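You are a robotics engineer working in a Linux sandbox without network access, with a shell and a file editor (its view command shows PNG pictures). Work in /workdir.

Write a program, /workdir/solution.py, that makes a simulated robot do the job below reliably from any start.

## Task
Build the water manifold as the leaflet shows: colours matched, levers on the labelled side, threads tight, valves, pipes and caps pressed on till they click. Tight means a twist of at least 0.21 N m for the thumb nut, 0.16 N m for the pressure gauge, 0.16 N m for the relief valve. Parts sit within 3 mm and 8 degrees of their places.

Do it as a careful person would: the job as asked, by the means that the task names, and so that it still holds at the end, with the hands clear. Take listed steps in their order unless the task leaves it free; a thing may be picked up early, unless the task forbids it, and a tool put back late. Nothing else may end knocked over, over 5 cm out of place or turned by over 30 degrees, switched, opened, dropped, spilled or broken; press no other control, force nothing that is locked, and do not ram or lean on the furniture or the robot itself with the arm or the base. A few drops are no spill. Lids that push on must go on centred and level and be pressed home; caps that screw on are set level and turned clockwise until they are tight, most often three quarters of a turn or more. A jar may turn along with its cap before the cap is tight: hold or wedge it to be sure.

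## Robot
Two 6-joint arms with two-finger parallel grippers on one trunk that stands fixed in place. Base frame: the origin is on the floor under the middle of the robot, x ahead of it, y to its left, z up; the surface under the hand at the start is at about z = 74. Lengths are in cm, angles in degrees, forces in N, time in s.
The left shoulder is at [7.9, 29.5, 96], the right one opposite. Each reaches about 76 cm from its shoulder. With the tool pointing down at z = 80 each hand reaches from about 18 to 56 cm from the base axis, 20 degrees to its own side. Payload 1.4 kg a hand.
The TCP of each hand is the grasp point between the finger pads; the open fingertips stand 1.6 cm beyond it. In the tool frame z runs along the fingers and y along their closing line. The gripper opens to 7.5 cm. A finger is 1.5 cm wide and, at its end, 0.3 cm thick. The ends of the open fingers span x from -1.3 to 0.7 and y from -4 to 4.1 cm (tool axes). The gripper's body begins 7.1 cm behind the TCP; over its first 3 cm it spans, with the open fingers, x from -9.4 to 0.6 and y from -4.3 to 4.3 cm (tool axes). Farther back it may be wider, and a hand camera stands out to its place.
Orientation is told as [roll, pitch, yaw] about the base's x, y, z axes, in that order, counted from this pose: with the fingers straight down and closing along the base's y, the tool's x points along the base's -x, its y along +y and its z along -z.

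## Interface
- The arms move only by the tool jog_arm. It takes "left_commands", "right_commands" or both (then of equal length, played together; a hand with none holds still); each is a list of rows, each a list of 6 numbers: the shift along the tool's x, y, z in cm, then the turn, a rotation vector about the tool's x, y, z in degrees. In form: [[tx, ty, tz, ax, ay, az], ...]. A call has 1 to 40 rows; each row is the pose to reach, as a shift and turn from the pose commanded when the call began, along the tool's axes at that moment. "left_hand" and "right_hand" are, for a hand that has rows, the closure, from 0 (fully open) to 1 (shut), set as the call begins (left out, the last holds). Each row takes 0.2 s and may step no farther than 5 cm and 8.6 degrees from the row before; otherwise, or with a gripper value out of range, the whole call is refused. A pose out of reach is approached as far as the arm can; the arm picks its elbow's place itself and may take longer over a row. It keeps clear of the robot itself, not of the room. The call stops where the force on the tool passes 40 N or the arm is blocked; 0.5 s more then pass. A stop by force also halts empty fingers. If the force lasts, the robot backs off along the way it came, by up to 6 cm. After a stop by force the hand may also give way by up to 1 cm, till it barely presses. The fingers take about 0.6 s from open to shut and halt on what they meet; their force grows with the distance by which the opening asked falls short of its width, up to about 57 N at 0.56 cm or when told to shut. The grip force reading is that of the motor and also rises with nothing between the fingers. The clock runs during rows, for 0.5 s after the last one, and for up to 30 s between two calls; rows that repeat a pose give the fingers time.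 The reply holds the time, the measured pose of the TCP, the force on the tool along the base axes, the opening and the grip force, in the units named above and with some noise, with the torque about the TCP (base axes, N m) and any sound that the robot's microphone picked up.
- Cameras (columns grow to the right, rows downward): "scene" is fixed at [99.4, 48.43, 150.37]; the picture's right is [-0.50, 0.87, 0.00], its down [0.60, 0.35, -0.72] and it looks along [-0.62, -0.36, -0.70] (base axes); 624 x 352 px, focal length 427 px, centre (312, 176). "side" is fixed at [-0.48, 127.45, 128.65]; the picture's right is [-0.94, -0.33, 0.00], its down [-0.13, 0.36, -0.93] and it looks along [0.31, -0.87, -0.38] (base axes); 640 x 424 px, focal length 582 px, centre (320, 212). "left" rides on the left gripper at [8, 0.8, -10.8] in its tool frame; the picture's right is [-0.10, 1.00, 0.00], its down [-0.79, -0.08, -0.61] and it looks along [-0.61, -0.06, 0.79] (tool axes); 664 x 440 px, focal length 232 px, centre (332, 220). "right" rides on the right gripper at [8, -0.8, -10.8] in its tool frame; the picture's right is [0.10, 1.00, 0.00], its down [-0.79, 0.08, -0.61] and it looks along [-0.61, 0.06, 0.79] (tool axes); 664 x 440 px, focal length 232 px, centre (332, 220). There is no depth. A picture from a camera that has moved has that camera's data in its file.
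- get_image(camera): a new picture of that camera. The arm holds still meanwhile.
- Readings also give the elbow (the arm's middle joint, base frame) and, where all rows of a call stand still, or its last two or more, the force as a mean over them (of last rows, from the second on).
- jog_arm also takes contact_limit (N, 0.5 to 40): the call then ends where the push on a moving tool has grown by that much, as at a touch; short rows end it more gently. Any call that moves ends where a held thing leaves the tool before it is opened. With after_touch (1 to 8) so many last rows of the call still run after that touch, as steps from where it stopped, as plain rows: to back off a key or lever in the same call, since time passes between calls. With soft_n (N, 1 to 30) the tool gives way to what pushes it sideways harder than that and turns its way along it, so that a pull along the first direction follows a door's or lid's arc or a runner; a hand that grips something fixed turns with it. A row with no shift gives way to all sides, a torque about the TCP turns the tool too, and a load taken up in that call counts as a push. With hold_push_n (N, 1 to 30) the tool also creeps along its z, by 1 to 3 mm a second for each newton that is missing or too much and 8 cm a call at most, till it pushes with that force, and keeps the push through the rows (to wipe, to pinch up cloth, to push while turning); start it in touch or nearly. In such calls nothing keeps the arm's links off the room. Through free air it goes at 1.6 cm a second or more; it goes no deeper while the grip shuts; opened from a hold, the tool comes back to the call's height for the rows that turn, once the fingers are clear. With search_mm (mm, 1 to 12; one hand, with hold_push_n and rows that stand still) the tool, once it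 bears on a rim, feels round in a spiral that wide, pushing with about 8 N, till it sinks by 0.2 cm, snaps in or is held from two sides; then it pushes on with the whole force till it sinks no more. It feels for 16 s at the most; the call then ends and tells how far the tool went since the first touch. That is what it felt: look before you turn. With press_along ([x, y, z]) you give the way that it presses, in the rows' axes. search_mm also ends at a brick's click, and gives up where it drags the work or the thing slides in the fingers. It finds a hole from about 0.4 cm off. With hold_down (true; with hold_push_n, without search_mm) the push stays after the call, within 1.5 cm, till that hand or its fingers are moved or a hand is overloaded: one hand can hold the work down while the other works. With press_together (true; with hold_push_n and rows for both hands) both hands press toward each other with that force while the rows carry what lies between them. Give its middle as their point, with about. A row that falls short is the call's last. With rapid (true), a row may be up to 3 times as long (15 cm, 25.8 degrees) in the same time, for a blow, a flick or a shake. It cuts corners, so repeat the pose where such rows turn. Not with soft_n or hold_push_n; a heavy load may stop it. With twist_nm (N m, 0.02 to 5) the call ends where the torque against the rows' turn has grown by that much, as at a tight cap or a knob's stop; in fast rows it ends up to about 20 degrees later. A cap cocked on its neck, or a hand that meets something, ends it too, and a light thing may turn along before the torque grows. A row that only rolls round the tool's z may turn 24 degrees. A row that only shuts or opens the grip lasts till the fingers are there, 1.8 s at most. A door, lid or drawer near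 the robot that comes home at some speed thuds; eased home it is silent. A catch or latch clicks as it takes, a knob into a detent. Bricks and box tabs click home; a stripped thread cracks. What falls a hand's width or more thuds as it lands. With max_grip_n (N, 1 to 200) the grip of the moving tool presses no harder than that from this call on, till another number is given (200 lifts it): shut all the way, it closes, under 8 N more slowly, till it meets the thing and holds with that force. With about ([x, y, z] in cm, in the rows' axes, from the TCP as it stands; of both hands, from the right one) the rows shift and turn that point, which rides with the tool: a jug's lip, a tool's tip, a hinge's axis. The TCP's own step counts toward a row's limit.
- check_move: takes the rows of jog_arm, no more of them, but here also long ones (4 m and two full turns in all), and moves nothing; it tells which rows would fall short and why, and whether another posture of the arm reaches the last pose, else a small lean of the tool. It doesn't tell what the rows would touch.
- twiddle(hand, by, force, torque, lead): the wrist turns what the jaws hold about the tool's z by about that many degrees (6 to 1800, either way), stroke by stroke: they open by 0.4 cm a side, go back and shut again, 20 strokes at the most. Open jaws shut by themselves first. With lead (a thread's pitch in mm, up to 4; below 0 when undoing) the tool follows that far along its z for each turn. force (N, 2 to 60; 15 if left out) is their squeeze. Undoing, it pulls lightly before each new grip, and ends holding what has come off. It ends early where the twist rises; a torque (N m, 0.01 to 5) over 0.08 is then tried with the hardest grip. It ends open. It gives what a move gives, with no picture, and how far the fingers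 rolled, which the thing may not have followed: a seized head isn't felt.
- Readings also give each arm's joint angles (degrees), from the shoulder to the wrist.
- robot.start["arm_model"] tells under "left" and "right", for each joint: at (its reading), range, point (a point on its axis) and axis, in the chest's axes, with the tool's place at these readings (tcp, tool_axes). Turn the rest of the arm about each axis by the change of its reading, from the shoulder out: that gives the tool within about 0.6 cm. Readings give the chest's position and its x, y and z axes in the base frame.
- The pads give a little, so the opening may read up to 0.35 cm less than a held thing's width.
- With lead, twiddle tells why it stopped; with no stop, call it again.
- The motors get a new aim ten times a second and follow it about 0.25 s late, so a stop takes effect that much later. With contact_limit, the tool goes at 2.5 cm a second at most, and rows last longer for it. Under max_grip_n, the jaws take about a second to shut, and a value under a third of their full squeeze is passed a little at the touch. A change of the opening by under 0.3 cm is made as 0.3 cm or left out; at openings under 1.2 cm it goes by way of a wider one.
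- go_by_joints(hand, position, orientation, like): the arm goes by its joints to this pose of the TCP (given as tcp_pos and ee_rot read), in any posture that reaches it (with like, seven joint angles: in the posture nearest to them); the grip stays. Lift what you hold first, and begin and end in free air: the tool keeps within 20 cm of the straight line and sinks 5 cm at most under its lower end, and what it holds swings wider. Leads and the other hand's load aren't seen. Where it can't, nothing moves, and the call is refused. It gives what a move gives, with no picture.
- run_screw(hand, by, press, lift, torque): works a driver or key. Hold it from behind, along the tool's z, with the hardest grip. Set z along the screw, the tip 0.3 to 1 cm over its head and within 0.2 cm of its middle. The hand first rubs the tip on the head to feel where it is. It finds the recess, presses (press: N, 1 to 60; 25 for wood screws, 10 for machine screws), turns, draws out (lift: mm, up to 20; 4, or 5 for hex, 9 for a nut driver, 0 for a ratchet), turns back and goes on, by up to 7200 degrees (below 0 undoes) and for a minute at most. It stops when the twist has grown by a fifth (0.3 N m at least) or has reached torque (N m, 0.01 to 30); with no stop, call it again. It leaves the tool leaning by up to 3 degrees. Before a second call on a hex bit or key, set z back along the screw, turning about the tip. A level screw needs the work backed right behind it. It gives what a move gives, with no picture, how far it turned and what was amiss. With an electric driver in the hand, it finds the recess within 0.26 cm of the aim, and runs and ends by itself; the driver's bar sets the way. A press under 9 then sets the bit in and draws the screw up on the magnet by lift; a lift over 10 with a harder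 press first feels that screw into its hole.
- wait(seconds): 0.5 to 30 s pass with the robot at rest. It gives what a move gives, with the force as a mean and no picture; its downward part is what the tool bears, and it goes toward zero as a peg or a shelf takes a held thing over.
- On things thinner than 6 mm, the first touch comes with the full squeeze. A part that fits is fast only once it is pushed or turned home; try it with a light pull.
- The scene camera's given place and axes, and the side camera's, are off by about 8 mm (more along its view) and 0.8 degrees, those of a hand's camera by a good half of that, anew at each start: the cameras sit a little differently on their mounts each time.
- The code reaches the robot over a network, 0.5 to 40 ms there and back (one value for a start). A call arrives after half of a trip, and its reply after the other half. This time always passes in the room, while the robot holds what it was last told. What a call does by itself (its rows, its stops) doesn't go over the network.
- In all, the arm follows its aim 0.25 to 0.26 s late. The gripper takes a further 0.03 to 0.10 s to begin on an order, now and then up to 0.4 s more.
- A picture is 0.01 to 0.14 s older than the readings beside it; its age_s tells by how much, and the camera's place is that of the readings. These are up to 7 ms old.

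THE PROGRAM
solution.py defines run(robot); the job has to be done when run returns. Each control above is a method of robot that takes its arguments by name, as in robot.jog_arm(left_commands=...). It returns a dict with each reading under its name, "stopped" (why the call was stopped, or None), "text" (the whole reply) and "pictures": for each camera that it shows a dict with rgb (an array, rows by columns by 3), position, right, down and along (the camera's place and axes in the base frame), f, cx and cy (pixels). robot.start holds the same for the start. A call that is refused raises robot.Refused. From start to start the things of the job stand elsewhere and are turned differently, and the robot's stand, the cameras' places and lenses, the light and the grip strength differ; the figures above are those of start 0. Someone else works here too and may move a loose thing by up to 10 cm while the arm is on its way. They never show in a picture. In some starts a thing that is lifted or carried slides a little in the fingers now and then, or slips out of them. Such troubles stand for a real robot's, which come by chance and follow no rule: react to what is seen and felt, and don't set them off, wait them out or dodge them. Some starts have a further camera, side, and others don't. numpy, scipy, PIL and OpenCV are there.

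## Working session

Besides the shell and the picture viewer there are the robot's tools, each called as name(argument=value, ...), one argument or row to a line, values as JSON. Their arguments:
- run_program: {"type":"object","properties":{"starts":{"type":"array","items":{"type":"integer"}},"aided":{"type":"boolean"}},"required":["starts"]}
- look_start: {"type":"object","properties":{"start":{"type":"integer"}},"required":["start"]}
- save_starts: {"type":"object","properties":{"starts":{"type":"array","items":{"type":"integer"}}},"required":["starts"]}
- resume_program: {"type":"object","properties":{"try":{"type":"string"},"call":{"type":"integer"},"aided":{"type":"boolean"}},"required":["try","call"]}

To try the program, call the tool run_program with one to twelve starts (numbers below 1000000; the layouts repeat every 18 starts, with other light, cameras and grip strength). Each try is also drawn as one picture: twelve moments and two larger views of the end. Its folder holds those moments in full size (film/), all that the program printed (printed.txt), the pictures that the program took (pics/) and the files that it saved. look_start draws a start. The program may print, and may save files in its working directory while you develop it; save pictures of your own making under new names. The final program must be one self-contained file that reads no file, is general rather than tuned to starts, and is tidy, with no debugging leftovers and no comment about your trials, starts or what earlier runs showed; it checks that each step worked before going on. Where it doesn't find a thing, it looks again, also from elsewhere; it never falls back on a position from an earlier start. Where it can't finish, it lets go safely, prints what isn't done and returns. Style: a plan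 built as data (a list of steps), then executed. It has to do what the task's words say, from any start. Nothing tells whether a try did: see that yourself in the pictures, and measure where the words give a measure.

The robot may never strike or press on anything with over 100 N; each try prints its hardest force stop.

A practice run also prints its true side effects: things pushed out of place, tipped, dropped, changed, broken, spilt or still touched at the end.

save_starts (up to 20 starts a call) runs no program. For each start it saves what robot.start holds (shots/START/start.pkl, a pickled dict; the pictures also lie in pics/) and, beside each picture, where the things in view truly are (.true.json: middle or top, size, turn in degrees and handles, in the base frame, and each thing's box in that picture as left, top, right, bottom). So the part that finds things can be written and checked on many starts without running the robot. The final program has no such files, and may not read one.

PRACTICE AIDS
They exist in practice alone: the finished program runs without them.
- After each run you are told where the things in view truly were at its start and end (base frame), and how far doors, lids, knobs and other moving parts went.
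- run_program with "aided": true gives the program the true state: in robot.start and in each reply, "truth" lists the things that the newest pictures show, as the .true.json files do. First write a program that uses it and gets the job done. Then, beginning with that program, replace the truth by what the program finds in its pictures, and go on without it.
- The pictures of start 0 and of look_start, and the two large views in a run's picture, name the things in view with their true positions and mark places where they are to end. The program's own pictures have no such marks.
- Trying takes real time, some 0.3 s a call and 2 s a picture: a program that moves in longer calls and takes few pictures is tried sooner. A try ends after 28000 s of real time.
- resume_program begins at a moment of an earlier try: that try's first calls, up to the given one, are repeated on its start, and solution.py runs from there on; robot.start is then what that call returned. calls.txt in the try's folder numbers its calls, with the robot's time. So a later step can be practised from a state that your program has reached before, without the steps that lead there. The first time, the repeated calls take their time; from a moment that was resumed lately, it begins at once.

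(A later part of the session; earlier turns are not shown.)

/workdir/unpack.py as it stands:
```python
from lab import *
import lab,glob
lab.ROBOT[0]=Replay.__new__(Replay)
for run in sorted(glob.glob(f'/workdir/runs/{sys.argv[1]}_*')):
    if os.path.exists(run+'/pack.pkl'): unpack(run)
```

run_program(
  starts=[120,121,122,123,124,125,126,127,128,129,130,131],
  aided=true,
)

```text
start 120: the program ran to its end; ended at 2310 s after 1691 calls; force stops 0; side effects: none; picture: runs/034_start120/film.png
truly, at the start (base frame, cm): mounting plate middle [40.5, 9.0, 76.7], turned -90.0 degrees; manifold bar middle [26.0, 8.9, 76.1], turned -91.0 degrees; spacer sleeve middle [26.9, 44.3, 75.5], turned -164.0 degrees; spacer sleeve middle [32.9, 42.0, 75.5], turned 178.0 degrees; thumb nut middle [24.7, 34.0, 75.2], turned 126.0 degrees; thumb nut middle [34.0, 35.5, 75.2], turned -90.0 degrees; blue lever valve middle [42.5, 38.7, 76.9], turned -90.0 degrees; blue pipe middle [43.5, -20.7, 77.8], turned -90.0 degrees; test cap middle [36.0, -15.1, 75.5], turned -90.0 degrees; red lever valve middle [42.6, 41.9, 75.6], turned 90.0 degrees; red pipe middle [42.5, -34.3, 75.3], turned 98.0 degrees; test cap middle [34.3, -30.7, 75.5], turned -101.0 degrees; white lever valve middle [42.5, 33.1, 76.9], turned -90.0 degrees; white pipe middle [43.5, -15.1, 77.8], turned -90.0 degrees; test cap middle [36.0, -26.3, 75.5], turned -90.0 degrees; green lever valve middle [52.1, 37.4, 75.0], turned -9.0 degrees
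truly, at the end (base frame, cm): mounting plate middle [40.8, 9.0, 76.7], turned -88.0 degrees; manifold bar middle [39.5, 9.0, 79.2], turned -89.0 degrees; spacer sleeve middle [41.2, -6.2, 76.0], turned 75.0 degrees; spacer sleeve middle [40.4, 24.1, 76.0], turned 151.0 degrees; thumb nut middle [41.2, -6.2, 78.3], turned -24.0 degrees; thumb nut middle [40.3, 24.2, 78.3], turned -70.0 degrees; blue lever valve middle [40.0, 15.8, 82.4], turned -88.0 degrees; blue pipe middle [40.5, 15.8, 86.9], turned -34.0 degrees; test cap middle [40.5, 15.8, 90.1], turned -51.0 degrees; red lever valve middle [40.1, 11.3, 82.4], turned -87.0 degrees; red pipe middle [40.6, 11.3, 86.9], turned 154.0 degrees; test cap middle [40.8, 6.8, 90.1], turned -18.0 degrees; white lever valve middle [40.2, 6.8, 82.4], turned -87.0 degrees; white pipe middle [40.8, 6.8, 86.9], turned 40.0 degrees; test cap middle [40.6, 11.3, 90.1], turned -4.0 degrees; green lever valve middle [40.3, 2.3, 82.4], turned -87.0 degrees
pipe 3: the white pipe is not where it was

start 121: the program ran to its end; ended at 2696 s after 2057 calls; force stops 0; side effects: none; picture: runs/034_start121/film.png
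truly, at the start (base frame, cm): mounting plate middle [45.5, -1.0, 76.7], turned -90.0 degrees; manifold bar middle [28.4, -1.8, 76.1], turned -83.0 degrees; spacer sleeve middle [41.1, 37.4, 75.5], turned -134.0 degrees; spacer sleeve middle [33.5, 33.3, 75.5], turned -91.0 degrees; thumb nut middle [38.9, 47.7, 74.8], turned -107.0 degrees; thumb nut middle [39.0, 25.5, 75.2], turned -90.0 degrees; blue lever valve middle [56.3, 41.6, 75.0], turned -3.0 degrees; blue pipe middle [48.5, -30.7, 77.8], turned -90.0 degrees; test cap middle [41.0, -25.1, 75.5], turned -90.0 degrees; red lever valve middle [45.7, 35.0, 75.5], turned -1.0 degrees; red pipe middle [50.9, -47.4, 74.9], turned -87.0 degrees; test cap middle [31.9, -25.8, 75.5], turned 7.0 degrees; white lever valve middle [47.5, 23.1, 76.9], turned -90.0 degrees; white pipe middle [48.5, -25.1, 77.8], turned -90.0 degrees; test cap middle [41.0, -36.3, 75.5], turned -90.0 degrees; green lever valve middle [56.7, 31.1, 75.0], turned -3.0 degrees
truly, at the end (base frame, cm): mounting plate middle [45.3, -1.0, 76.7], turned -90.0 degrees; manifold bar middle [44.1, -1.1, 79.2], turned -90.0 degrees; spacer sleeve middle [45.5, -16.3, 76.0], turned 162.0 degrees; spacer sleeve middle [45.3, 14.2, 76.0], turned -141.0 degrees; thumb nut middle [45.4, -16.2, 78.3], turned -153.0 degrees; thumb nut middle [45.2, 14.2, 78.3], turned -44.0 degrees; blue lever valve middle [44.7, 5.6, 82.4], turned -88.0 degrees; blue pipe middle [45.3, 5.6, 86.9], turned 6.0 degrees; test cap middle [45.3, 5.6, 90.1], turned -17.0 degrees; red lever valve middle [44.7, 1.1, 82.4], turned -90.0 degrees; red pipe middle [45.3, 1.1, 86.9], turned 92.0 degrees; test cap middle [45.3, 1.1, 90.1], turned -11.0 degrees; white lever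 valve middle [44.8, -3.4, 82.4], turned -89.0 degrees; white pipe middle [45.3, -3.4, 86.9], turned -176.0 degrees; test cap middle [45.3, -3.4, 90.1], turned -47.0 degrees; green lever valve middle [44.8, -7.9, 82.4], turned -89.0 degrees
pipe 3: the white pipe does not find its way in
pipe 3: the white pipe is not where it was

start 122: the program ran to its end; ended at 3601 s after 2565 calls; force stops 1, the hardest at 40 N; side effects: none; picture: runs/034_start122/film.png
truly, at the start (base frame, cm): mounting plate middle [45.5, 4.0, 76.7], turned -90.0 degrees; manifold bar middle [32.0, 4.0, 76.1], turned -90.0 degrees; spacer sleeve middle [28.9, 35.6, 75.5], turned -137.0 degrees; spacer sleeve middle [29.3, 47.1, 75.5], turned 168.0 degrees; thumb nut middle [35.9, 40.1, 75.2], turned 53.0 degrees; thumb nut middle [37.3, 52.5, 74.8], turned 111.0 degrees; blue lever valve middle [49.3, 47.2, 76.9], turned -173.0 degrees; blue pipe middle [48.5, -25.7, 77.8], turned -90.0 degrees; test cap middle [41.0, -20.1, 75.5], turned -90.0 degrees; red lever valve middle [43.8, 46.1, 75.6], turned 29.0 degrees; red pipe middle [53.5, -44.6, 74.9], turned -47.0 degrees; test cap middle [28.3, -20.0, 75.5], turned -156.0 degrees; white lever valve middle [47.5, 28.1, 76.9], turned -90.0 degrees; white pipe middle [48.5, -20.1, 77.8], turned -90.0 degrees; test cap middle [34.7, -18.0, 75.5], turned -154.0 degrees; green lever valve middle [51.1, 36.9, 75.4], turned -83.0 degrees
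truly, at the end (base frame, cm): mounting plate middle [45.6, 3.9, 76.7], turned -90.0 degrees; manifold bar middle [44.3, 4.0, 79.2], turned -90.0 degrees; spacer sleeve middle [45.6, 19.1, 76.0], turned -166.0 degrees; spacer sleeve middle [45.8, -11.3, 76.0], turned 35.0 degrees; thumb nut middle [45.5, 19.1, 78.3], turned 130.0 degrees; thumb nut middle [45.7, -11.3, 78.3], turned 67.0 degrees; blue lever valve middle [44.9, 10.7, 82.4], turned -86.0 degrees; blue pipe middle [45.5, 10.8, 86.9], turned -80.0 degrees; test cap middle [30.2, -8.3, 76.7], turned -56.0 degrees; red lever valve middle [45.0, 6.3, 82.4], turned -89.0 degrees; red pipe middle [45.6, 6.2, 86.9], turned -64.0 degrees; test cap middle [31.2, -22.0, 75.5], turned -146.0 degrees; white lever valve middle [45.0, 1.8, 82.4], turned -90.0 degrees; white pipe middle [45.5, 1.8, 86.9], turned -120.0 degrees; test cap middle [34.6, -18.3, 75.5], turned -154.0 degrees; green lever valve middle [45.0, -2.7, 82.4], turned -91.0 degrees
valve 4: the green lever valve is not where it was
valve 4: the green lever valve is not where it was
valve 4: the green lever valve is not where it was
valve 4: the green lever valve is not where it was
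valve 4: the green lever valve is not where it was
pipe 1: the blue pipe is not where it was
pipe 1: the fingers do not get down to the blue pipe
pipe 1: the blue pipe is not where it was
pipe 1: the blue pipe is not where it was
pipe 2: the red pipe is not where it was
pipe 2: the left arm was stopped: a row fell short
pipe 2: the fingers did not shut on the red pipe as they should
pipe 2: the left arm was stopped: a row fell short
pipe 2: the red pipe slipped out of the right hand
pipe 2: the red pipe is not where it was
pipe 2: the red pipe does not find its way in
pipe 2: the red pipe is not where it was
cap 1: the fingers do not get down to the test cap
cap 1: the fingers do not get down to the test cap

start 123: the program ran to its end; ended at 2870 s after 2133 calls; force stops 0; side effects: none; picture: runs/034_start123/film.png
truly, at the start (base frame, cm): mounting plate middle [45.5, -1.0, 76.7], turned -90.0 degrees; manifold bar middle [28.4, -1.8, 76.1], turned -82.0 degrees; spacer sleeve middle [28.3, 32.3, 75.5], turned -47.0 degrees; spacer sleeve middle [29.6, 25.1, 75.5], turned 94.0 degrees; thumb nut middle [29.2, 41.5, 75.2], turned 101.0 degrees; thumb nut middle [35.2, 45.5, 74.8], turned 128.0 degrees; blue lever valve middle [44.5, 34.8, 75.4], turned 129.0 degrees; blue pipe middle [55.8, -38.4, 74.9], turned -6.0 degrees; test cap middle [41.0, -25.1, 75.5], turned -90.0 degrees; red lever valve middle [56.8, 39.7, 75.0], turned -18.0 degrees; red pipe middle [36.5, -50.5, 74.9], turned 91.0 degrees; test cap middle [35.1, -30.0, 75.5], turned -7.0 degrees; white lever valve middle [58.8, 32.5, 75.0], turned -94.0 degrees; white pipe middle [48.5, -25.1, 77.8], turned -90.0 degrees; test cap middle [40.4, -40.8, 75.5], turned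 92.0 degrees; green lever valve middle [44.4, 42.8, 76.9], turned 160.0 degrees
truly, at the end (base frame, cm): mounting plate middle [45.7, -1.0, 76.7], turned -89.0 degrees; manifold bar middle [44.4, -1.1, 79.2], turned -89.0 degrees; spacer sleeve middle [45.9, -16.3, 76.0], turned -171.0 degrees; spacer sleeve middle [45.5, 14.2, 76.0], turned 109.0 degrees; thumb nut middle [45.5, 14.2, 78.3], turned 89.0 degrees; thumb nut middle [45.9, -16.2, 78.3], turned 24.0 degrees; blue lever valve middle [45.0, 5.6, 82.4], turned -88.0 degrees; blue pipe middle [45.5, 5.6, 86.9], turned -118.0 degrees; test cap middle [45.5, 5.6, 90.1], turned -32.0 degrees; red lever valve middle [45.1, 1.2, 82.4], turned -89.0 degrees; red pipe middle [45.6, 1.2, 86.9], turned -29.0 degrees; test cap middle [45.6, 1.2, 90.1], turned 38.0 degrees; white lever valve middle [45.1, -3.3, 82.4], turned -89.0 degrees; white pipe middle [45.7, -3.3, 86.9], turned -58.0 degrees; test cap middle [45.7, -3.3, 90.1], turned 139.0 degrees; green lever valve middle [45.2, -7.8, 82.4], turned -89.0 degrees
relief valve: the left arm was stopped: a row fell short
relief valve: the relief valve slipped out of the right hand

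start 124: the program ran to its end; ended at 3601 s after 2561 calls; force stops 0; side effects: mf pipe red is still touched; picture: runs/034_start124/film.png
truly, at the start (base frame, cm): mounting plate middle [40.5, -1.0, 76.7], turned -90.0 degrees; manifold bar middle [22.9, 0.3, 76.1], turned -98.0 degrees; spacer sleeve middle [36.5, 40.6, 75.5], turned -102.0 degrees; spacer sleeve middle [35.6, 46.9, 75.1], turned -72.0 degrees; thumb nut middle [34.9, 33.6, 75.2], turned -71.0 degrees; thumb nut middle [24.6, 28.9, 75.2], turned 105.0 degrees; blue lever valve middle [45.0, 36.1, 75.6], turned 179.0 degrees; blue pipe middle [43.5, -30.7, 77.8], turned -90.0 degrees; test cap middle [36.0, -25.1, 75.5], turned -90.0 degrees; red lever valve middle [43.5, 42.9, 76.9], turned 160.0 degrees; red pipe middle [30.8, -41.0, 75.3], turned 29.0 degrees; test cap middle [24.7, -24.9, 75.5], turned -115.0 degrees; white lever valve middle [42.5, 23.1, 76.9], turned -90.0 degrees; white pipe middle [43.5, -25.1, 77.8], turned -90.0 degrees; test cap middle [36.0, -36.3, 75.5], turned -90.0 degrees; green lever valve middle [51.1, 35.1, 75.0], turned 168.0 degrees
truly, at the end (base frame, cm): mounting plate middle [38.5, 6.4, 76.7], turned -98.0 degrees; manifold bar middle [37.2, 6.5, 79.2], turned -98.0 degrees; spacer sleeve middle [40.6, 21.4, 76.0], turned -152.0 degrees; spacer sleeve middle [36.5, -8.7, 76.0], turned 178.0 degrees; thumb nut middle [40.5, 21.5, 78.3], turned -21.0 degrees; thumb nut middle [36.5, -8.6, 78.3], turned 126.0 degrees; blue lever valve middle [38.8, 13.1, 82.4], turned -98.0 degrees; blue pipe middle [39.3, 13.1, 86.9], turned -43.0 degrees; test cap middle [36.6, -25.2, 75.5], turned -88.0 degrees; red lever valve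 middle [38.2, 8.7, 82.4], turned -99.0 degrees; red pipe middle [28.5, 12.4, 79.8], turned -164.0 degrees; test cap middle [25.2, -25.6, 75.5], turned -113.0 degrees; white lever valve middle [37.6, 4.2, 82.4], turned -98.0 degrees; white pipe middle [44.1, -25.1, 77.8], turned -83.0 degrees; test cap middle [37.1, -36.4, 75.5], turned -88.0 degrees; green lever valve middle [37.0, -0.3, 82.4], turned -98.0 degrees
thumb nut at the far end: the thumb nut is not where it was
pressure gauge: the fingers lost the pressure gauge
relief valve: the fingers do not get down to the relief valve
relief valve: the relief valve does not find its way in
relief valve: the fingers lost the relief valve
relief valve: the relief valve is not where it was
relief valve: the fingers lost the relief valve
relief valve: the relief valve is not where it was
relief valve: the fingers lost the relief valve
relief valve: the relief valve is not where it was
relief valve: the fingers lost the relief valve
relief valve: the relief valve is not where it was
valve 4: the green lever valve slipped out of the left hand
valve 4: the green lever valve slipped out of the right hand
pipe 1: the blue pipe slipped out of the right hand
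pipe 1: the fingers do not get down to the blue pipe

start 125: the program ran to its end; ended at 2576 s after 1973 calls; force stops 0; side effects: none; picture: runs/034_start125/film.png
truly, at the start (base frame, cm): mounting plate middle [40.5, -1.0, 76.7], turned -90.0 degrees; manifold bar middle [24.7, -1.6, 76.1], turned -93.0 degrees; spacer sleeve middle [21.7, 40.3, 75.5], turned 38.0 degrees; spacer sleeve middle [31.3, 31.6, 75.5], turned 34.0 degrees; thumb nut middle [30.0, 40.5, 75.2], turned 174.0 degrees; thumb nut middle [23.7, 27.6, 75.2], turned -150.0 degrees; blue lever valve middle [45.4, 31.4, 75.4], turned -171.0 degrees; blue pipe middle [43.5, -30.7, 77.8], turned -90.0 degrees; test cap middle [36.0, -25.1, 75.5], turned -90.0 degrees; red lever valve middle [51.5, 38.6, 75.0], turned 3.0 degrees; red pipe middle [27.8, -49.1, 74.9], turned -117.0 degrees; test cap middle [29.1, -33.2, 75.5], turned 26.0 degrees; white lever valve middle [54.9, 26.2, 75.0], turned -8.0 degrees; white pipe middle [43.5, -25.1, 77.8], turned -90.0 degrees; test cap middle [36.0, -36.3, 75.5], turned -90.0 degrees; green lever valve middle [38.6, 34.6, 75.4], turned -117.0 degrees
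truly, at the end (base frame, cm): mounting plate middle [40.6, -1.0, 76.7], turned -89.0 degrees; manifold bar middle [39.3, -1.1, 79.2], turned -89.0 degrees; spacer sleeve middle [40.9, -16.1, 76.0], turned -22.0 degrees; spacer sleeve middle [40.4, 14.2, 76.0], turned 5.0 degrees; thumb nut middle [40.8, -16.2, 78.3], turned 67.0 degrees; thumb nut middle [40.3, 14.2, 78.3], turned -99.0 degrees; blue lever valve middle [39.8, 5.7, 82.4], turned -89.0 degrees; blue pipe middle [40.4, 5.7, 86.9], turned -75.0 degrees; test cap middle [40.4, 5.7, 90.1], turned -59.0 degrees; red lever valve middle [39.9, 1.1, 82.4], turned -88.0 degrees; red pipe middle [40.4, 1.2, 86.9], turned 47.0 degrees; test cap middle [40.4, 1.1, 90.1], turned 120.0 degrees; white lever valve middle [40.0, -3.3, 82.4], turned -90.0 degrees; white pipe middle [40.5, -3.3, 86.9], turned -58.0 degrees; test cap middle [40.5, -3.3, 90.1], turned -29.0 degrees; green lever valve middle [40.0, -7.8, 82.4], turned -90.0 degrees
valve 1: the fingers do not get down to the blue lever valve
valve 4: the left arm was stopped: a row fell short

start 126: the program ran to its end; ended at 2612 s after 1932 calls; force stops 0; side effects: none; picture: runs/034_start126/film.png
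truly, at the start (base frame, cm): mounting plate middle [45.5, 4.0, 76.7], turned -90.0 degrees; manifold bar middle [28.7, 3.0, 76.1], turned -82.0 degrees; spacer sleeve middle [34.3, 53.0, 75.1], turned -124.0 degrees; spacer sleeve middle [39.8, 52.7, 75.1], turned 149.0 degrees; thumb nut middle [31.5, 46.4, 75.2], turned -84.0 degrees; thumb nut middle [29.4, 37.6, 75.2], turned 178.0 degrees; blue lever valve middle [56.5, 39.4, 75.0], turned -8.0 degrees; blue pipe middle [48.5, -25.7, 77.8], turned -90.0 degrees; test cap middle [41.0, -20.1, 75.5], turned -90.0 degrees; red lever valve middle [42.7, 43.4, 75.4], turned 85.0 degrees; red pipe middle [45.1, -47.8, 74.9], turned -139.0 degrees; test cap middle [41.0, -25.7, 75.5], turned -90.0 degrees; white lever valve middle [47.5, 28.1, 76.9], turned -90.0 degrees; white pipe middle [48.5, -20.1, 77.8], turned -90.0 degrees; test cap middle [41.0, -31.3, 75.5], turned -90.0 degrees; green lever valve middle [44.7, 38.4, 75.4], turned -9.0 degrees
truly, at the end (base frame, cm): mounting plate middle [45.4, 4.0, 76.7], turned -89.0 degrees; manifold bar middle [44.2, 4.0, 79.2], turned -89.0 degrees; spacer sleeve middle [45.6, -11.3, 76.0], turned 151.0 degrees; spacer sleeve middle [45.2, 19.2, 76.0], turned 78.0 degrees; thumb nut middle [45.6, -11.2, 78.3], turned 173.0 degrees; thumb nut middle [45.2, 19.2, 78.3], turned -106.0 degrees; blue lever valve middle [44.8, 10.8, 82.4], turned -90.0 degrees; blue pipe middle [45.3, 10.8, 86.9], turned -70.0 degrees; test cap middle [45.3, 10.8, 90.1], turned -12.0 degrees; red lever valve middle [44.9, 6.3, 82.4], turned -88.0 degrees; red pipe middle [45.4, 6.3, 86.9], turned -83.0 degrees; test cap middle [45.4, 6.3, 90.1], turned -26.0 degrees; white lever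 valve middle [44.9, 1.8, 82.4], turned -90.0 degrees; white pipe middle [45.4, 1.8, 86.9], turned -74.0 degrees; test cap middle [45.4, 1.8, 90.1], turned -42.0 degrees; green lever valve middle [45.0, -2.7, 82.4], turned -89.0 degrees
spacer at the inlet end: the spacer sleeve is not where it was

start 127: the program ran to its end; ended at 2944 s after 2233 calls; force stops 0; side effects: none; picture: runs/034_start127/film.png
truly, at the start (base frame, cm): mounting plate middle [35.5, -1.0, 76.7], turned -90.0 degrees; manifold bar middle [19.0, -1.6, 76.1], turned -90.0 degrees; spacer sleeve middle [18.2, 46.2, 75.1], turned 6.0 degrees; spacer sleeve middle [19.4, 41.5, 75.5], turned 74.0 degrees; thumb nut middle [31.3, 40.3, 75.2], turned 115.0 degrees; thumb nut middle [27.3, 32.7, 75.2], turned -155.0 degrees; blue lever valve middle [37.5, 28.7, 76.9], turned -90.0 degrees; blue pipe middle [38.5, -30.7, 77.8], turned -90.0 degrees; test cap middle [31.0, -25.1, 75.5], turned -90.0 degrees; red lever valve middle [36.1, 35.5, 75.4], turned -89.0 degrees; red pipe middle [35.5, -49.4, 74.9], turned -87.0 degrees; test cap middle [26.4, -40.9, 75.5], turned 89.0 degrees; white lever valve middle [37.5, 23.1, 76.9], turned -90.0 degrees; white pipe middle [38.5, -25.1, 77.8], turned -90.0 degrees; test cap middle [31.0, -36.3, 75.5], turned -90.0 degrees; green lever valve middle [49.3, 37.7, 75.0], turned 16.0 degrees
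truly, at the end (base frame, cm): mounting plate middle [35.2, -1.0, 76.7], turned -89.0 degrees; manifold bar middle [34.0, -1.1, 79.2], turned -90.0 degrees; spacer sleeve middle [35.4, -16.2, 76.0], turned 102.0 degrees; spacer sleeve middle [35.0, 14.2, 76.0], turned 51.0 degrees; thumb nut middle [35.4, -16.2, 78.3], turned 114.0 degrees; thumb nut middle [35.0, 14.2, 78.3], turned -82.0 degrees; blue lever valve middle [34.6, 5.7, 82.4], turned -89.0 degrees; blue pipe middle [35.2, 5.7, 86.9], turned -26.0 degrees; test cap middle [35.2, 5.7, 90.1], turned -70.0 degrees; red lever valve middle [34.7, 1.2, 82.4], turned -88.0 degrees; red pipe middle [35.2, 1.2, 86.9], turned -135.0 degrees; test cap middle [35.2, -3.3, 90.1], turned -159.0 degrees; white lever valve middle [34.7, -3.3, 82.4], turned -88.0 degrees; white pipe middle [35.2, -3.3, 86.9], turned -53.0 degrees; test cap middle [35.2, 1.2, 90.1], turned -9.0 degrees; green lever valve middle [34.7, -7.8, 82.4], turned -90.0 degrees
bar: the manifold bar slipped out of the right hand
thumb nut at the far end: the thumb nut slipped out of the left hand
thumb nut at the far end: the fingers do not get down to the thumb nut
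pressure gauge: the pressure gauge is not where it was
valve 4: the green lever valve looks different from near

start 128: the program ran to its end; ended at 2942 s after 2244 calls; force stops 0; side effects: none; picture: runs/034_start128/film.png
truly, at the start (base frame, cm): mounting plate middle [45.5, 9.0, 76.7], turned -90.0 degrees; manifold bar middle [28.1, 7.8, 76.1], turned -96.0 degrees; spacer sleeve middle [30.0, 39.3, 75.5], turned -118.0 degrees; spacer sleeve middle [36.3, 43.0, 75.5], turned -61.0 degrees; thumb nut middle [39.5, 55.4, 74.8], turned -109.0 degrees; thumb nut middle [39.0, 35.5, 75.2], turned -90.0 degrees; blue lever valve middle [43.3, 49.5, 75.4], turned 137.0 degrees; blue pipe middle [48.5, -20.7, 77.8], turned -90.0 degrees; test cap middle [41.0, -15.1, 75.5], turned -90.0 degrees; red lever valve middle [51.2, 45.1, 75.4], turned -177.0 degrees; red pipe middle [35.5, -34.2, 75.3], turned -87.0 degrees; test cap middle [35.4, -29.9, 75.5], turned -6.0 degrees; white lever valve middle [59.7, 39.4, 75.0], turned -125.0 degrees; white pipe middle [48.5, -15.1, 77.8], turned -90.0 degrees; test cap middle [43.9, -29.6, 75.5], turned 58.0 degrees; green lever valve middle [43.0, 43.2, 75.4], turned -80.0 degrees
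truly, at the end (base frame, cm): mounting plate middle [44.5, 8.9, 76.7], turned -93.0 degrees; manifold bar middle [43.2, 9.1, 79.2], turned -93.0 degrees; spacer sleeve middle [43.7, -6.3, 76.0], turned 137.0 degrees; spacer sleeve middle [45.3, 24.0, 76.0], turned -92.0 degrees; thumb nut middle [43.7, -6.3, 78.3], turned 81.0 degrees; thumb nut middle [45.2, 24.1, 78.3], turned -17.0 degrees; blue lever valve middle [44.2, 15.8, 82.4], turned -93.0 degrees; blue pipe middle [44.8, 15.8, 86.9], turned -17.0 degrees; test cap middle [44.8, 15.8, 90.1], turned -49.0 degrees; red lever valve middle [44.0, 11.3, 82.4], turned -92.0 degrees; red pipe middle [44.5, 11.3, 86.9], turned -151.0 degrees; test cap middle [44.0, 2.2, 90.1], turned 104.0 degrees; white lever valve middle [43.8, 6.8, 82.4], turned -91.0 degrees; white pipe middle [44.3, 6.8, 86.9], turned -125.0 degrees; test cap middle [44.3, 6.8, 90.1], turned 122.0 degrees; green lever valve middle [43.5, 2.3, 82.4], turned -92.0 degrees
relief valve: the relief valve does not find its way in
pipe 3: the white pipe is not where it was

start 129: the program ran to its end; ended at 2048 s after 1499 calls; force stops 0; side effects: none; picture: runs/034_start129/film.png
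truly, at the start (base frame, cm): mounting plate middle [35.5, -6.0, 76.7], turned -90.0 degrees; manifold bar middle [19.6, -5.0, 76.1], turned -90.0 degrees; spacer sleeve middle [24.5, 43.0, 75.1], turned -113.0 degrees; spacer sleeve middle [26.1, 25.8, 75.5], turned 10.0 degrees; thumb nut middle [28.0, 34.1, 75.2], turned -22.0 degrees; thumb nut middle [29.0, 20.5, 75.2], turned -90.0 degrees; blue lever valve middle [46.8, 27.7, 75.0], turned 95.0 degrees; blue pipe middle [38.5, -35.7, 77.8], turned -90.0 degrees; test cap middle [26.7, -44.8, 75.5], turned -115.0 degrees; red lever valve middle [37.5, 34.9, 76.9], turned -90.0 degrees; red pipe middle [22.8, -54.2, 74.9], turned -87.0 degrees; test cap middle [31.0, -35.7, 75.5], turned -90.0 degrees; white lever valve middle [37.5, 18.1, 76.9], turned -90.0 degrees; white pipe middle [38.5, -30.1, 77.8], turned -90.0 degrees; test cap middle [31.6, -45.1, 75.5], turned 19.0 degrees; green lever valve middle [39.0, 30.3, 76.9], turned -71.0 degrees
truly, at the end (base frame, cm): mounting plate middle [35.5, -6.0, 76.7], turned -90.0 degrees; manifold bar middle [34.3, -6.1, 79.2], turned -89.0 degrees; spacer sleeve middle [35.6, -21.3, 76.0], turned 98.0 degrees; spacer sleeve middle [35.5, 9.1, 76.0], turned 11.0 degrees; thumb nut middle [35.6, -21.2, 78.3], turned 163.0 degrees; thumb nut middle [35.4, 9.2, 78.3], turned -119.0 degrees; blue lever valve middle [34.9, 0.6, 82.4], turned -89.0 degrees; blue pipe middle [35.5, 0.6, 86.9], turned -29.0 degrees; test cap middle [35.6, -8.4, 90.1], turned -23.0 degrees; red lever valve middle [35.0, -3.9, 82.4], turned -88.0 degrees; red pipe middle [35.5, -3.9, 86.9], turned 157.0 degrees; test cap middle [35.5, 0.6, 90.1], turned -13.0 degrees; white lever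 valve middle [35.0, -8.4, 82.4], turned -88.0 degrees; white pipe middle [35.6, -8.4, 86.9], turned -58.0 degrees; test cap middle [35.5, -3.9, 90.1], turned 97.0 degrees; green lever valve middle [35.1, -12.9, 82.4], turned -89.0 degrees

start 130: the program ran to its end; ended at 2675 s after 1948 calls; force stops 0; side effects: none; picture: runs/034_start130/film.png
truly, at the start (base frame, cm): mounting plate middle [35.5, -1.0, 76.7], turned -90.0 degrees; manifold bar middle [18.4, -1.0, 76.1], turned -91.0 degrees; spacer sleeve middle [20.2, 26.5, 75.5], turned -2.0 degrees; spacer sleeve middle [23.8, 33.7, 75.5], turned 100.0 degrees; thumb nut middle [29.0, 46.8, 74.8], turned -33.0 degrees; thumb nut middle [31.5, 34.2, 75.2], turned 156.0 degrees; blue lever valve middle [49.8, 32.4, 75.0], turned 39.0 degrees; blue pipe middle [38.5, -30.7, 77.8], turned -90.0 degrees; test cap middle [31.0, -25.1, 75.5], turned -90.0 degrees; red lever valve middle [46.5, 42.4, 75.0], turned -7.0 degrees; red pipe middle [28.3, -52.0, 74.9], turned 96.0 degrees; test cap middle [31.0, -30.7, 75.5], turned -90.0 degrees; white lever valve middle [46.5, 23.8, 75.0], turned -160.0 degrees; white pipe middle [38.5, -25.1, 77.8], turned -90.0 degrees; test cap middle [18.0, -40.0, 75.5], turned 147.0 degrees; green lever valve middle [40.3, 31.4, 75.4], turned -138.0 degrees
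truly, at the end (base frame, cm): mounting plate middle [35.8, -0.9, 76.7], turned -89.0 degrees; manifold bar middle [34.5, -1.0, 79.2], turned -89.0 degrees; spacer sleeve middle [35.6, 14.3, 76.0], turned -53.0 degrees; spacer sleeve middle [36.1, -16.1, 76.0], turned -42.0 degrees; thumb nut middle [36.0, -16.1, 78.3], turned 160.0 degrees; thumb nut middle [35.6, 14.3, 78.3], turned 44.0 degrees; blue lever valve middle [35.1, 5.8, 82.4], turned -89.0 degrees; blue pipe middle [35.6, 5.8, 86.9], turned -73.0 degrees; test cap middle [35.6, 5.8, 90.1], turned -85.0 degrees; red lever valve middle [35.1, 1.3, 82.4], turned -89.0 degrees; red pipe middle [35.7, 1.3, 86.9], turned -176.0 degrees; test cap middle [35.7, 1.3, 90.1], turned -52.0 degrees; white lever valve middle [35.2, -3.2, 82.4], turned -90.0 degrees; white pipe middle [35.7, -3.2, 86.9], turned -76.0 degrees; test cap middle [35.7, -3.2, 90.1], turned -117.0 degrees; green lever valve middle [35.2, -7.7, 82.4], turned -89.0 degrees
valve 3: the fingers do not get down to the white lever valve

start 131: the program ran to its end; ended at 2470 s after 1781 calls; force stops 0; side effects: none; picture: runs/034_start131/film.png
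truly, at the start (base frame, cm): mounting plate middle [35.5, 9.0, 76.7], turned -90.0 degrees; manifold bar middle [21.0, 7.7, 76.1], turned -95.0 degrees; spacer sleeve middle [24.7, 46.1, 75.5], turned 42.0 degrees; spacer sleeve middle [18.1, 47.4, 75.5], turned -154.0 degrees; thumb nut middle [15.6, 56.9, 74.8], turned -54.0 degrees; thumb nut middle [18.6, 40.2, 75.2], turned -75.0 degrees; blue lever valve middle [40.7, 42.8, 75.4], turned 57.0 degrees; blue pipe middle [38.5, -20.7, 77.8], turned -90.0 degrees; test cap middle [33.1, -29.6, 75.5], turned 39.0 degrees; red lever valve middle [46.5, 53.3, 75.0], turned 2.0 degrees; red pipe middle [29.2, -39.7, 74.9], turned 45.0 degrees; test cap middle [31.0, -20.7, 75.5], turned -90.0 degrees; white lever valve middle [47.1, 39.2, 75.0], turned -73.0 degrees; white pipe middle [38.5, -15.1, 77.8], turned -90.0 degrees; test cap middle [24.1, -21.3, 75.5], turned -11.0 degrees; green lever valve middle [34.9, 46.4, 75.4], turned 9.0 degrees
truly, at the end (base frame, cm): mounting plate middle [35.6, 9.0, 76.7], turned -90.0 degrees; manifold bar middle [34.3, 9.1, 79.2], turned -90.0 degrees; spacer sleeve middle [35.7, 24.2, 76.0], turned -34.0 degrees; spacer sleeve middle [35.6, -6.2, 76.0], turned -110.0 degrees; thumb nut middle [35.5, -6.2, 78.3], turned 172.0 degrees; thumb nut middle [35.7, 24.2, 78.3], turned -3.0 degrees; blue lever valve middle [35.0, 15.8, 82.4], turned -90.0 degrees; blue pipe middle [35.6, 15.8, 86.9], turned -20.0 degrees; test cap middle [35.5, 6.8, 90.1], turned 84.0 degrees; red lever valve middle [35.0, 11.3, 82.4], turned -89.0 degrees; red pipe middle [35.6, 11.3, 86.9], turned -179.0 degrees; test cap middle [35.6, 15.8, 90.1], turned -105.0 degrees; white lever valve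 middle [35.0, 6.8, 82.4], turned -91.0 degrees; white pipe middle [35.5, 6.8, 86.9], turned -60.0 degrees; test cap middle [35.6, 11.3, 90.1], turned 66.0 degrees; green lever valve middle [34.9, 2.3, 82.4], turned -89.0 degrees
valve 1: the fingers do not get down to the blue lever valve
pipe 4: the green pipe is not where it was
```

```bash
cd /workdir && ./py unpack.py 034 >/dev/null 2>&1; cat lg; grep -n "checkpoint\|TROUBLE" runs/034_start122/dbg.txt | cut -c1-150 | head -90
```

```text
#!/bin/bash
# lg RUN from to [grep -v pattern]: log lines between two call numbers
awk -v a=$2 -v b=$3 '{n=$1; gsub(/[\[\]]/,"",n); if (n+0>=a && n+0<=b) print}' /workdir/runs/$1/dbg.txt | sed 's/; the commanded pose is now the measured one//; s/real .* sim/sim/; s/  */ /g; s/\[ /[/g' | grep -v "${4:-xxxx}" | cut -c1-${W:-170}
42:[120] checkpoint prepared real 330 cpu 32
43:[120] checkpoint == spacer at the inlet end sim 176.6
71:[166] checkpoint == spacer at the far end sim 239.9
100:[210] checkpoint == bar sim 287.8
155:[279] checkpoint == thumb nut at the inlet end sim 354.1
242:[442] checkpoint == thumb nut at the far end sim 664.3
348:[643] checkpoint == pressure gauge sim 1015.9
382:[716] checkpoint == relief valve sim 1172.1
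528:[924] checkpoint == valve 1 sim 1473.8
565:[979] checkpoint == valve 2 sim 1536.4
619:[1057] checkpoint == valve 3 sim 1626.6
663:[1113] checkpoint == valve 4 sim 1680.0
687:[1153] TROUBLE valve 4 the green lever valve is not where it was 
688:[1153] checkpoint == valve 4 sim 1743.5
702:[1185] TROUBLE valve 4 the green lever valve is not where it was 
703:[1185] checkpoint == valve 4 sim 1790.4
710:[1207] TROUBLE valve 4 the green lever valve is not where it was 
711:[1207] checkpoint == valve 4 sim 1830.8
759:[1317] TROUBLE valve 4 the green lever valve is not where it was 
760:[1317] checkpoint == valve 4 sim 1969.9
794:[1395] TROUBLE valve 4 the green lever valve is not where it was 
795:[1395] checkpoint == valve 4 sim 2095.3
842:[1473] checkpoint == lever check at valve 1 sim 2185.5
844:[1477] checkpoint == lever check at valve 2 sim 2195.3
846:[1480] checkpoint == lever check at valve 3 sim 2198.1
848:[1483] checkpoint == lever check at valve 4 sim 2200.8
850:[1487] checkpoint == pipe 1 sim 2212.5
870:[1522] TROUBLE pipe 1 the blue pipe is not where it was 
871:[1522] checkpoint == pipe 1 sim 2259.0
882:[1554] TROUBLE pipe 1 the fingers do not get down to the blue pipe 
883:[1556] checkpoint == pipe 1 sim 2298.7
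911:[1608] TROUBLE pipe 1 the blue pipe is not where it was 
912:[1608] checkpoint == pipe 1 sim 2376.8
949:[1684] TROUBLE pipe 1 the blue pipe is not where it was 
950:[1684] checkpoint == pipe 2 sim 2473.9
970:[1735] TROUBLE pipe 2 the red pipe is not where it was 
971:[1735] checkpoint == pipe 2 sim 2548.1
976:[1757] TROUBLE pipe 2 the left arm was stopped: a row fell short 
977:[1759] checkpoint == pipe 2 sim 2584.2
986:[1772] TROUBLE pipe 2 the fingers did not shut on the red pipe as they should 
987:[1774] checkpoint == pipe 2 sim 2613.4
995:[1788] TROUBLE pipe 2 the left arm was stopped: a row fell short 
996:[1790] checkpoint == pipe 3 sim 2648.5
1034:[1848] checkpoint == pipe 4 sim 2705.1
1110:[1970] checkpoint == pipe 1 sim 2846.4
1164:[2066] checkpoint == pipe 2 sim 2947.8
1174:[2083] TROUBLE pipe 2 the red pipe slipped out of the right hand 
1175:[2085] checkpoint == pipe 2 sim 2977.4
1201:[2215] TROUBLE pipe 2 the red pipe is not where it was 
1202:[2215] checkpoint == pipe 2 sim 3178.2
1300:[2367] TROUBLE pipe 2 the red pipe does not find its way in 
1318:[2391] checkpoint == pipe 2 sim 3374.0
1322:[2394] TROUBLE pipe 2 the red pipe is not where it was 
1323:[2394] checkpoint == pipe 2 sim 3376.9
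1372:[2479] checkpoint == cap 1 sim 3469.9
1380:[2493] TROUBLE cap 1 the fingers do not get down to the test cap 
1381:[2495] checkpoint == cap 1 sim 3488.5
1394:[2523] TROUBLE cap 1 the fingers do not get down to the test cap 
1395:[2525] checkpoint == cap 1 sim 3541.0
```

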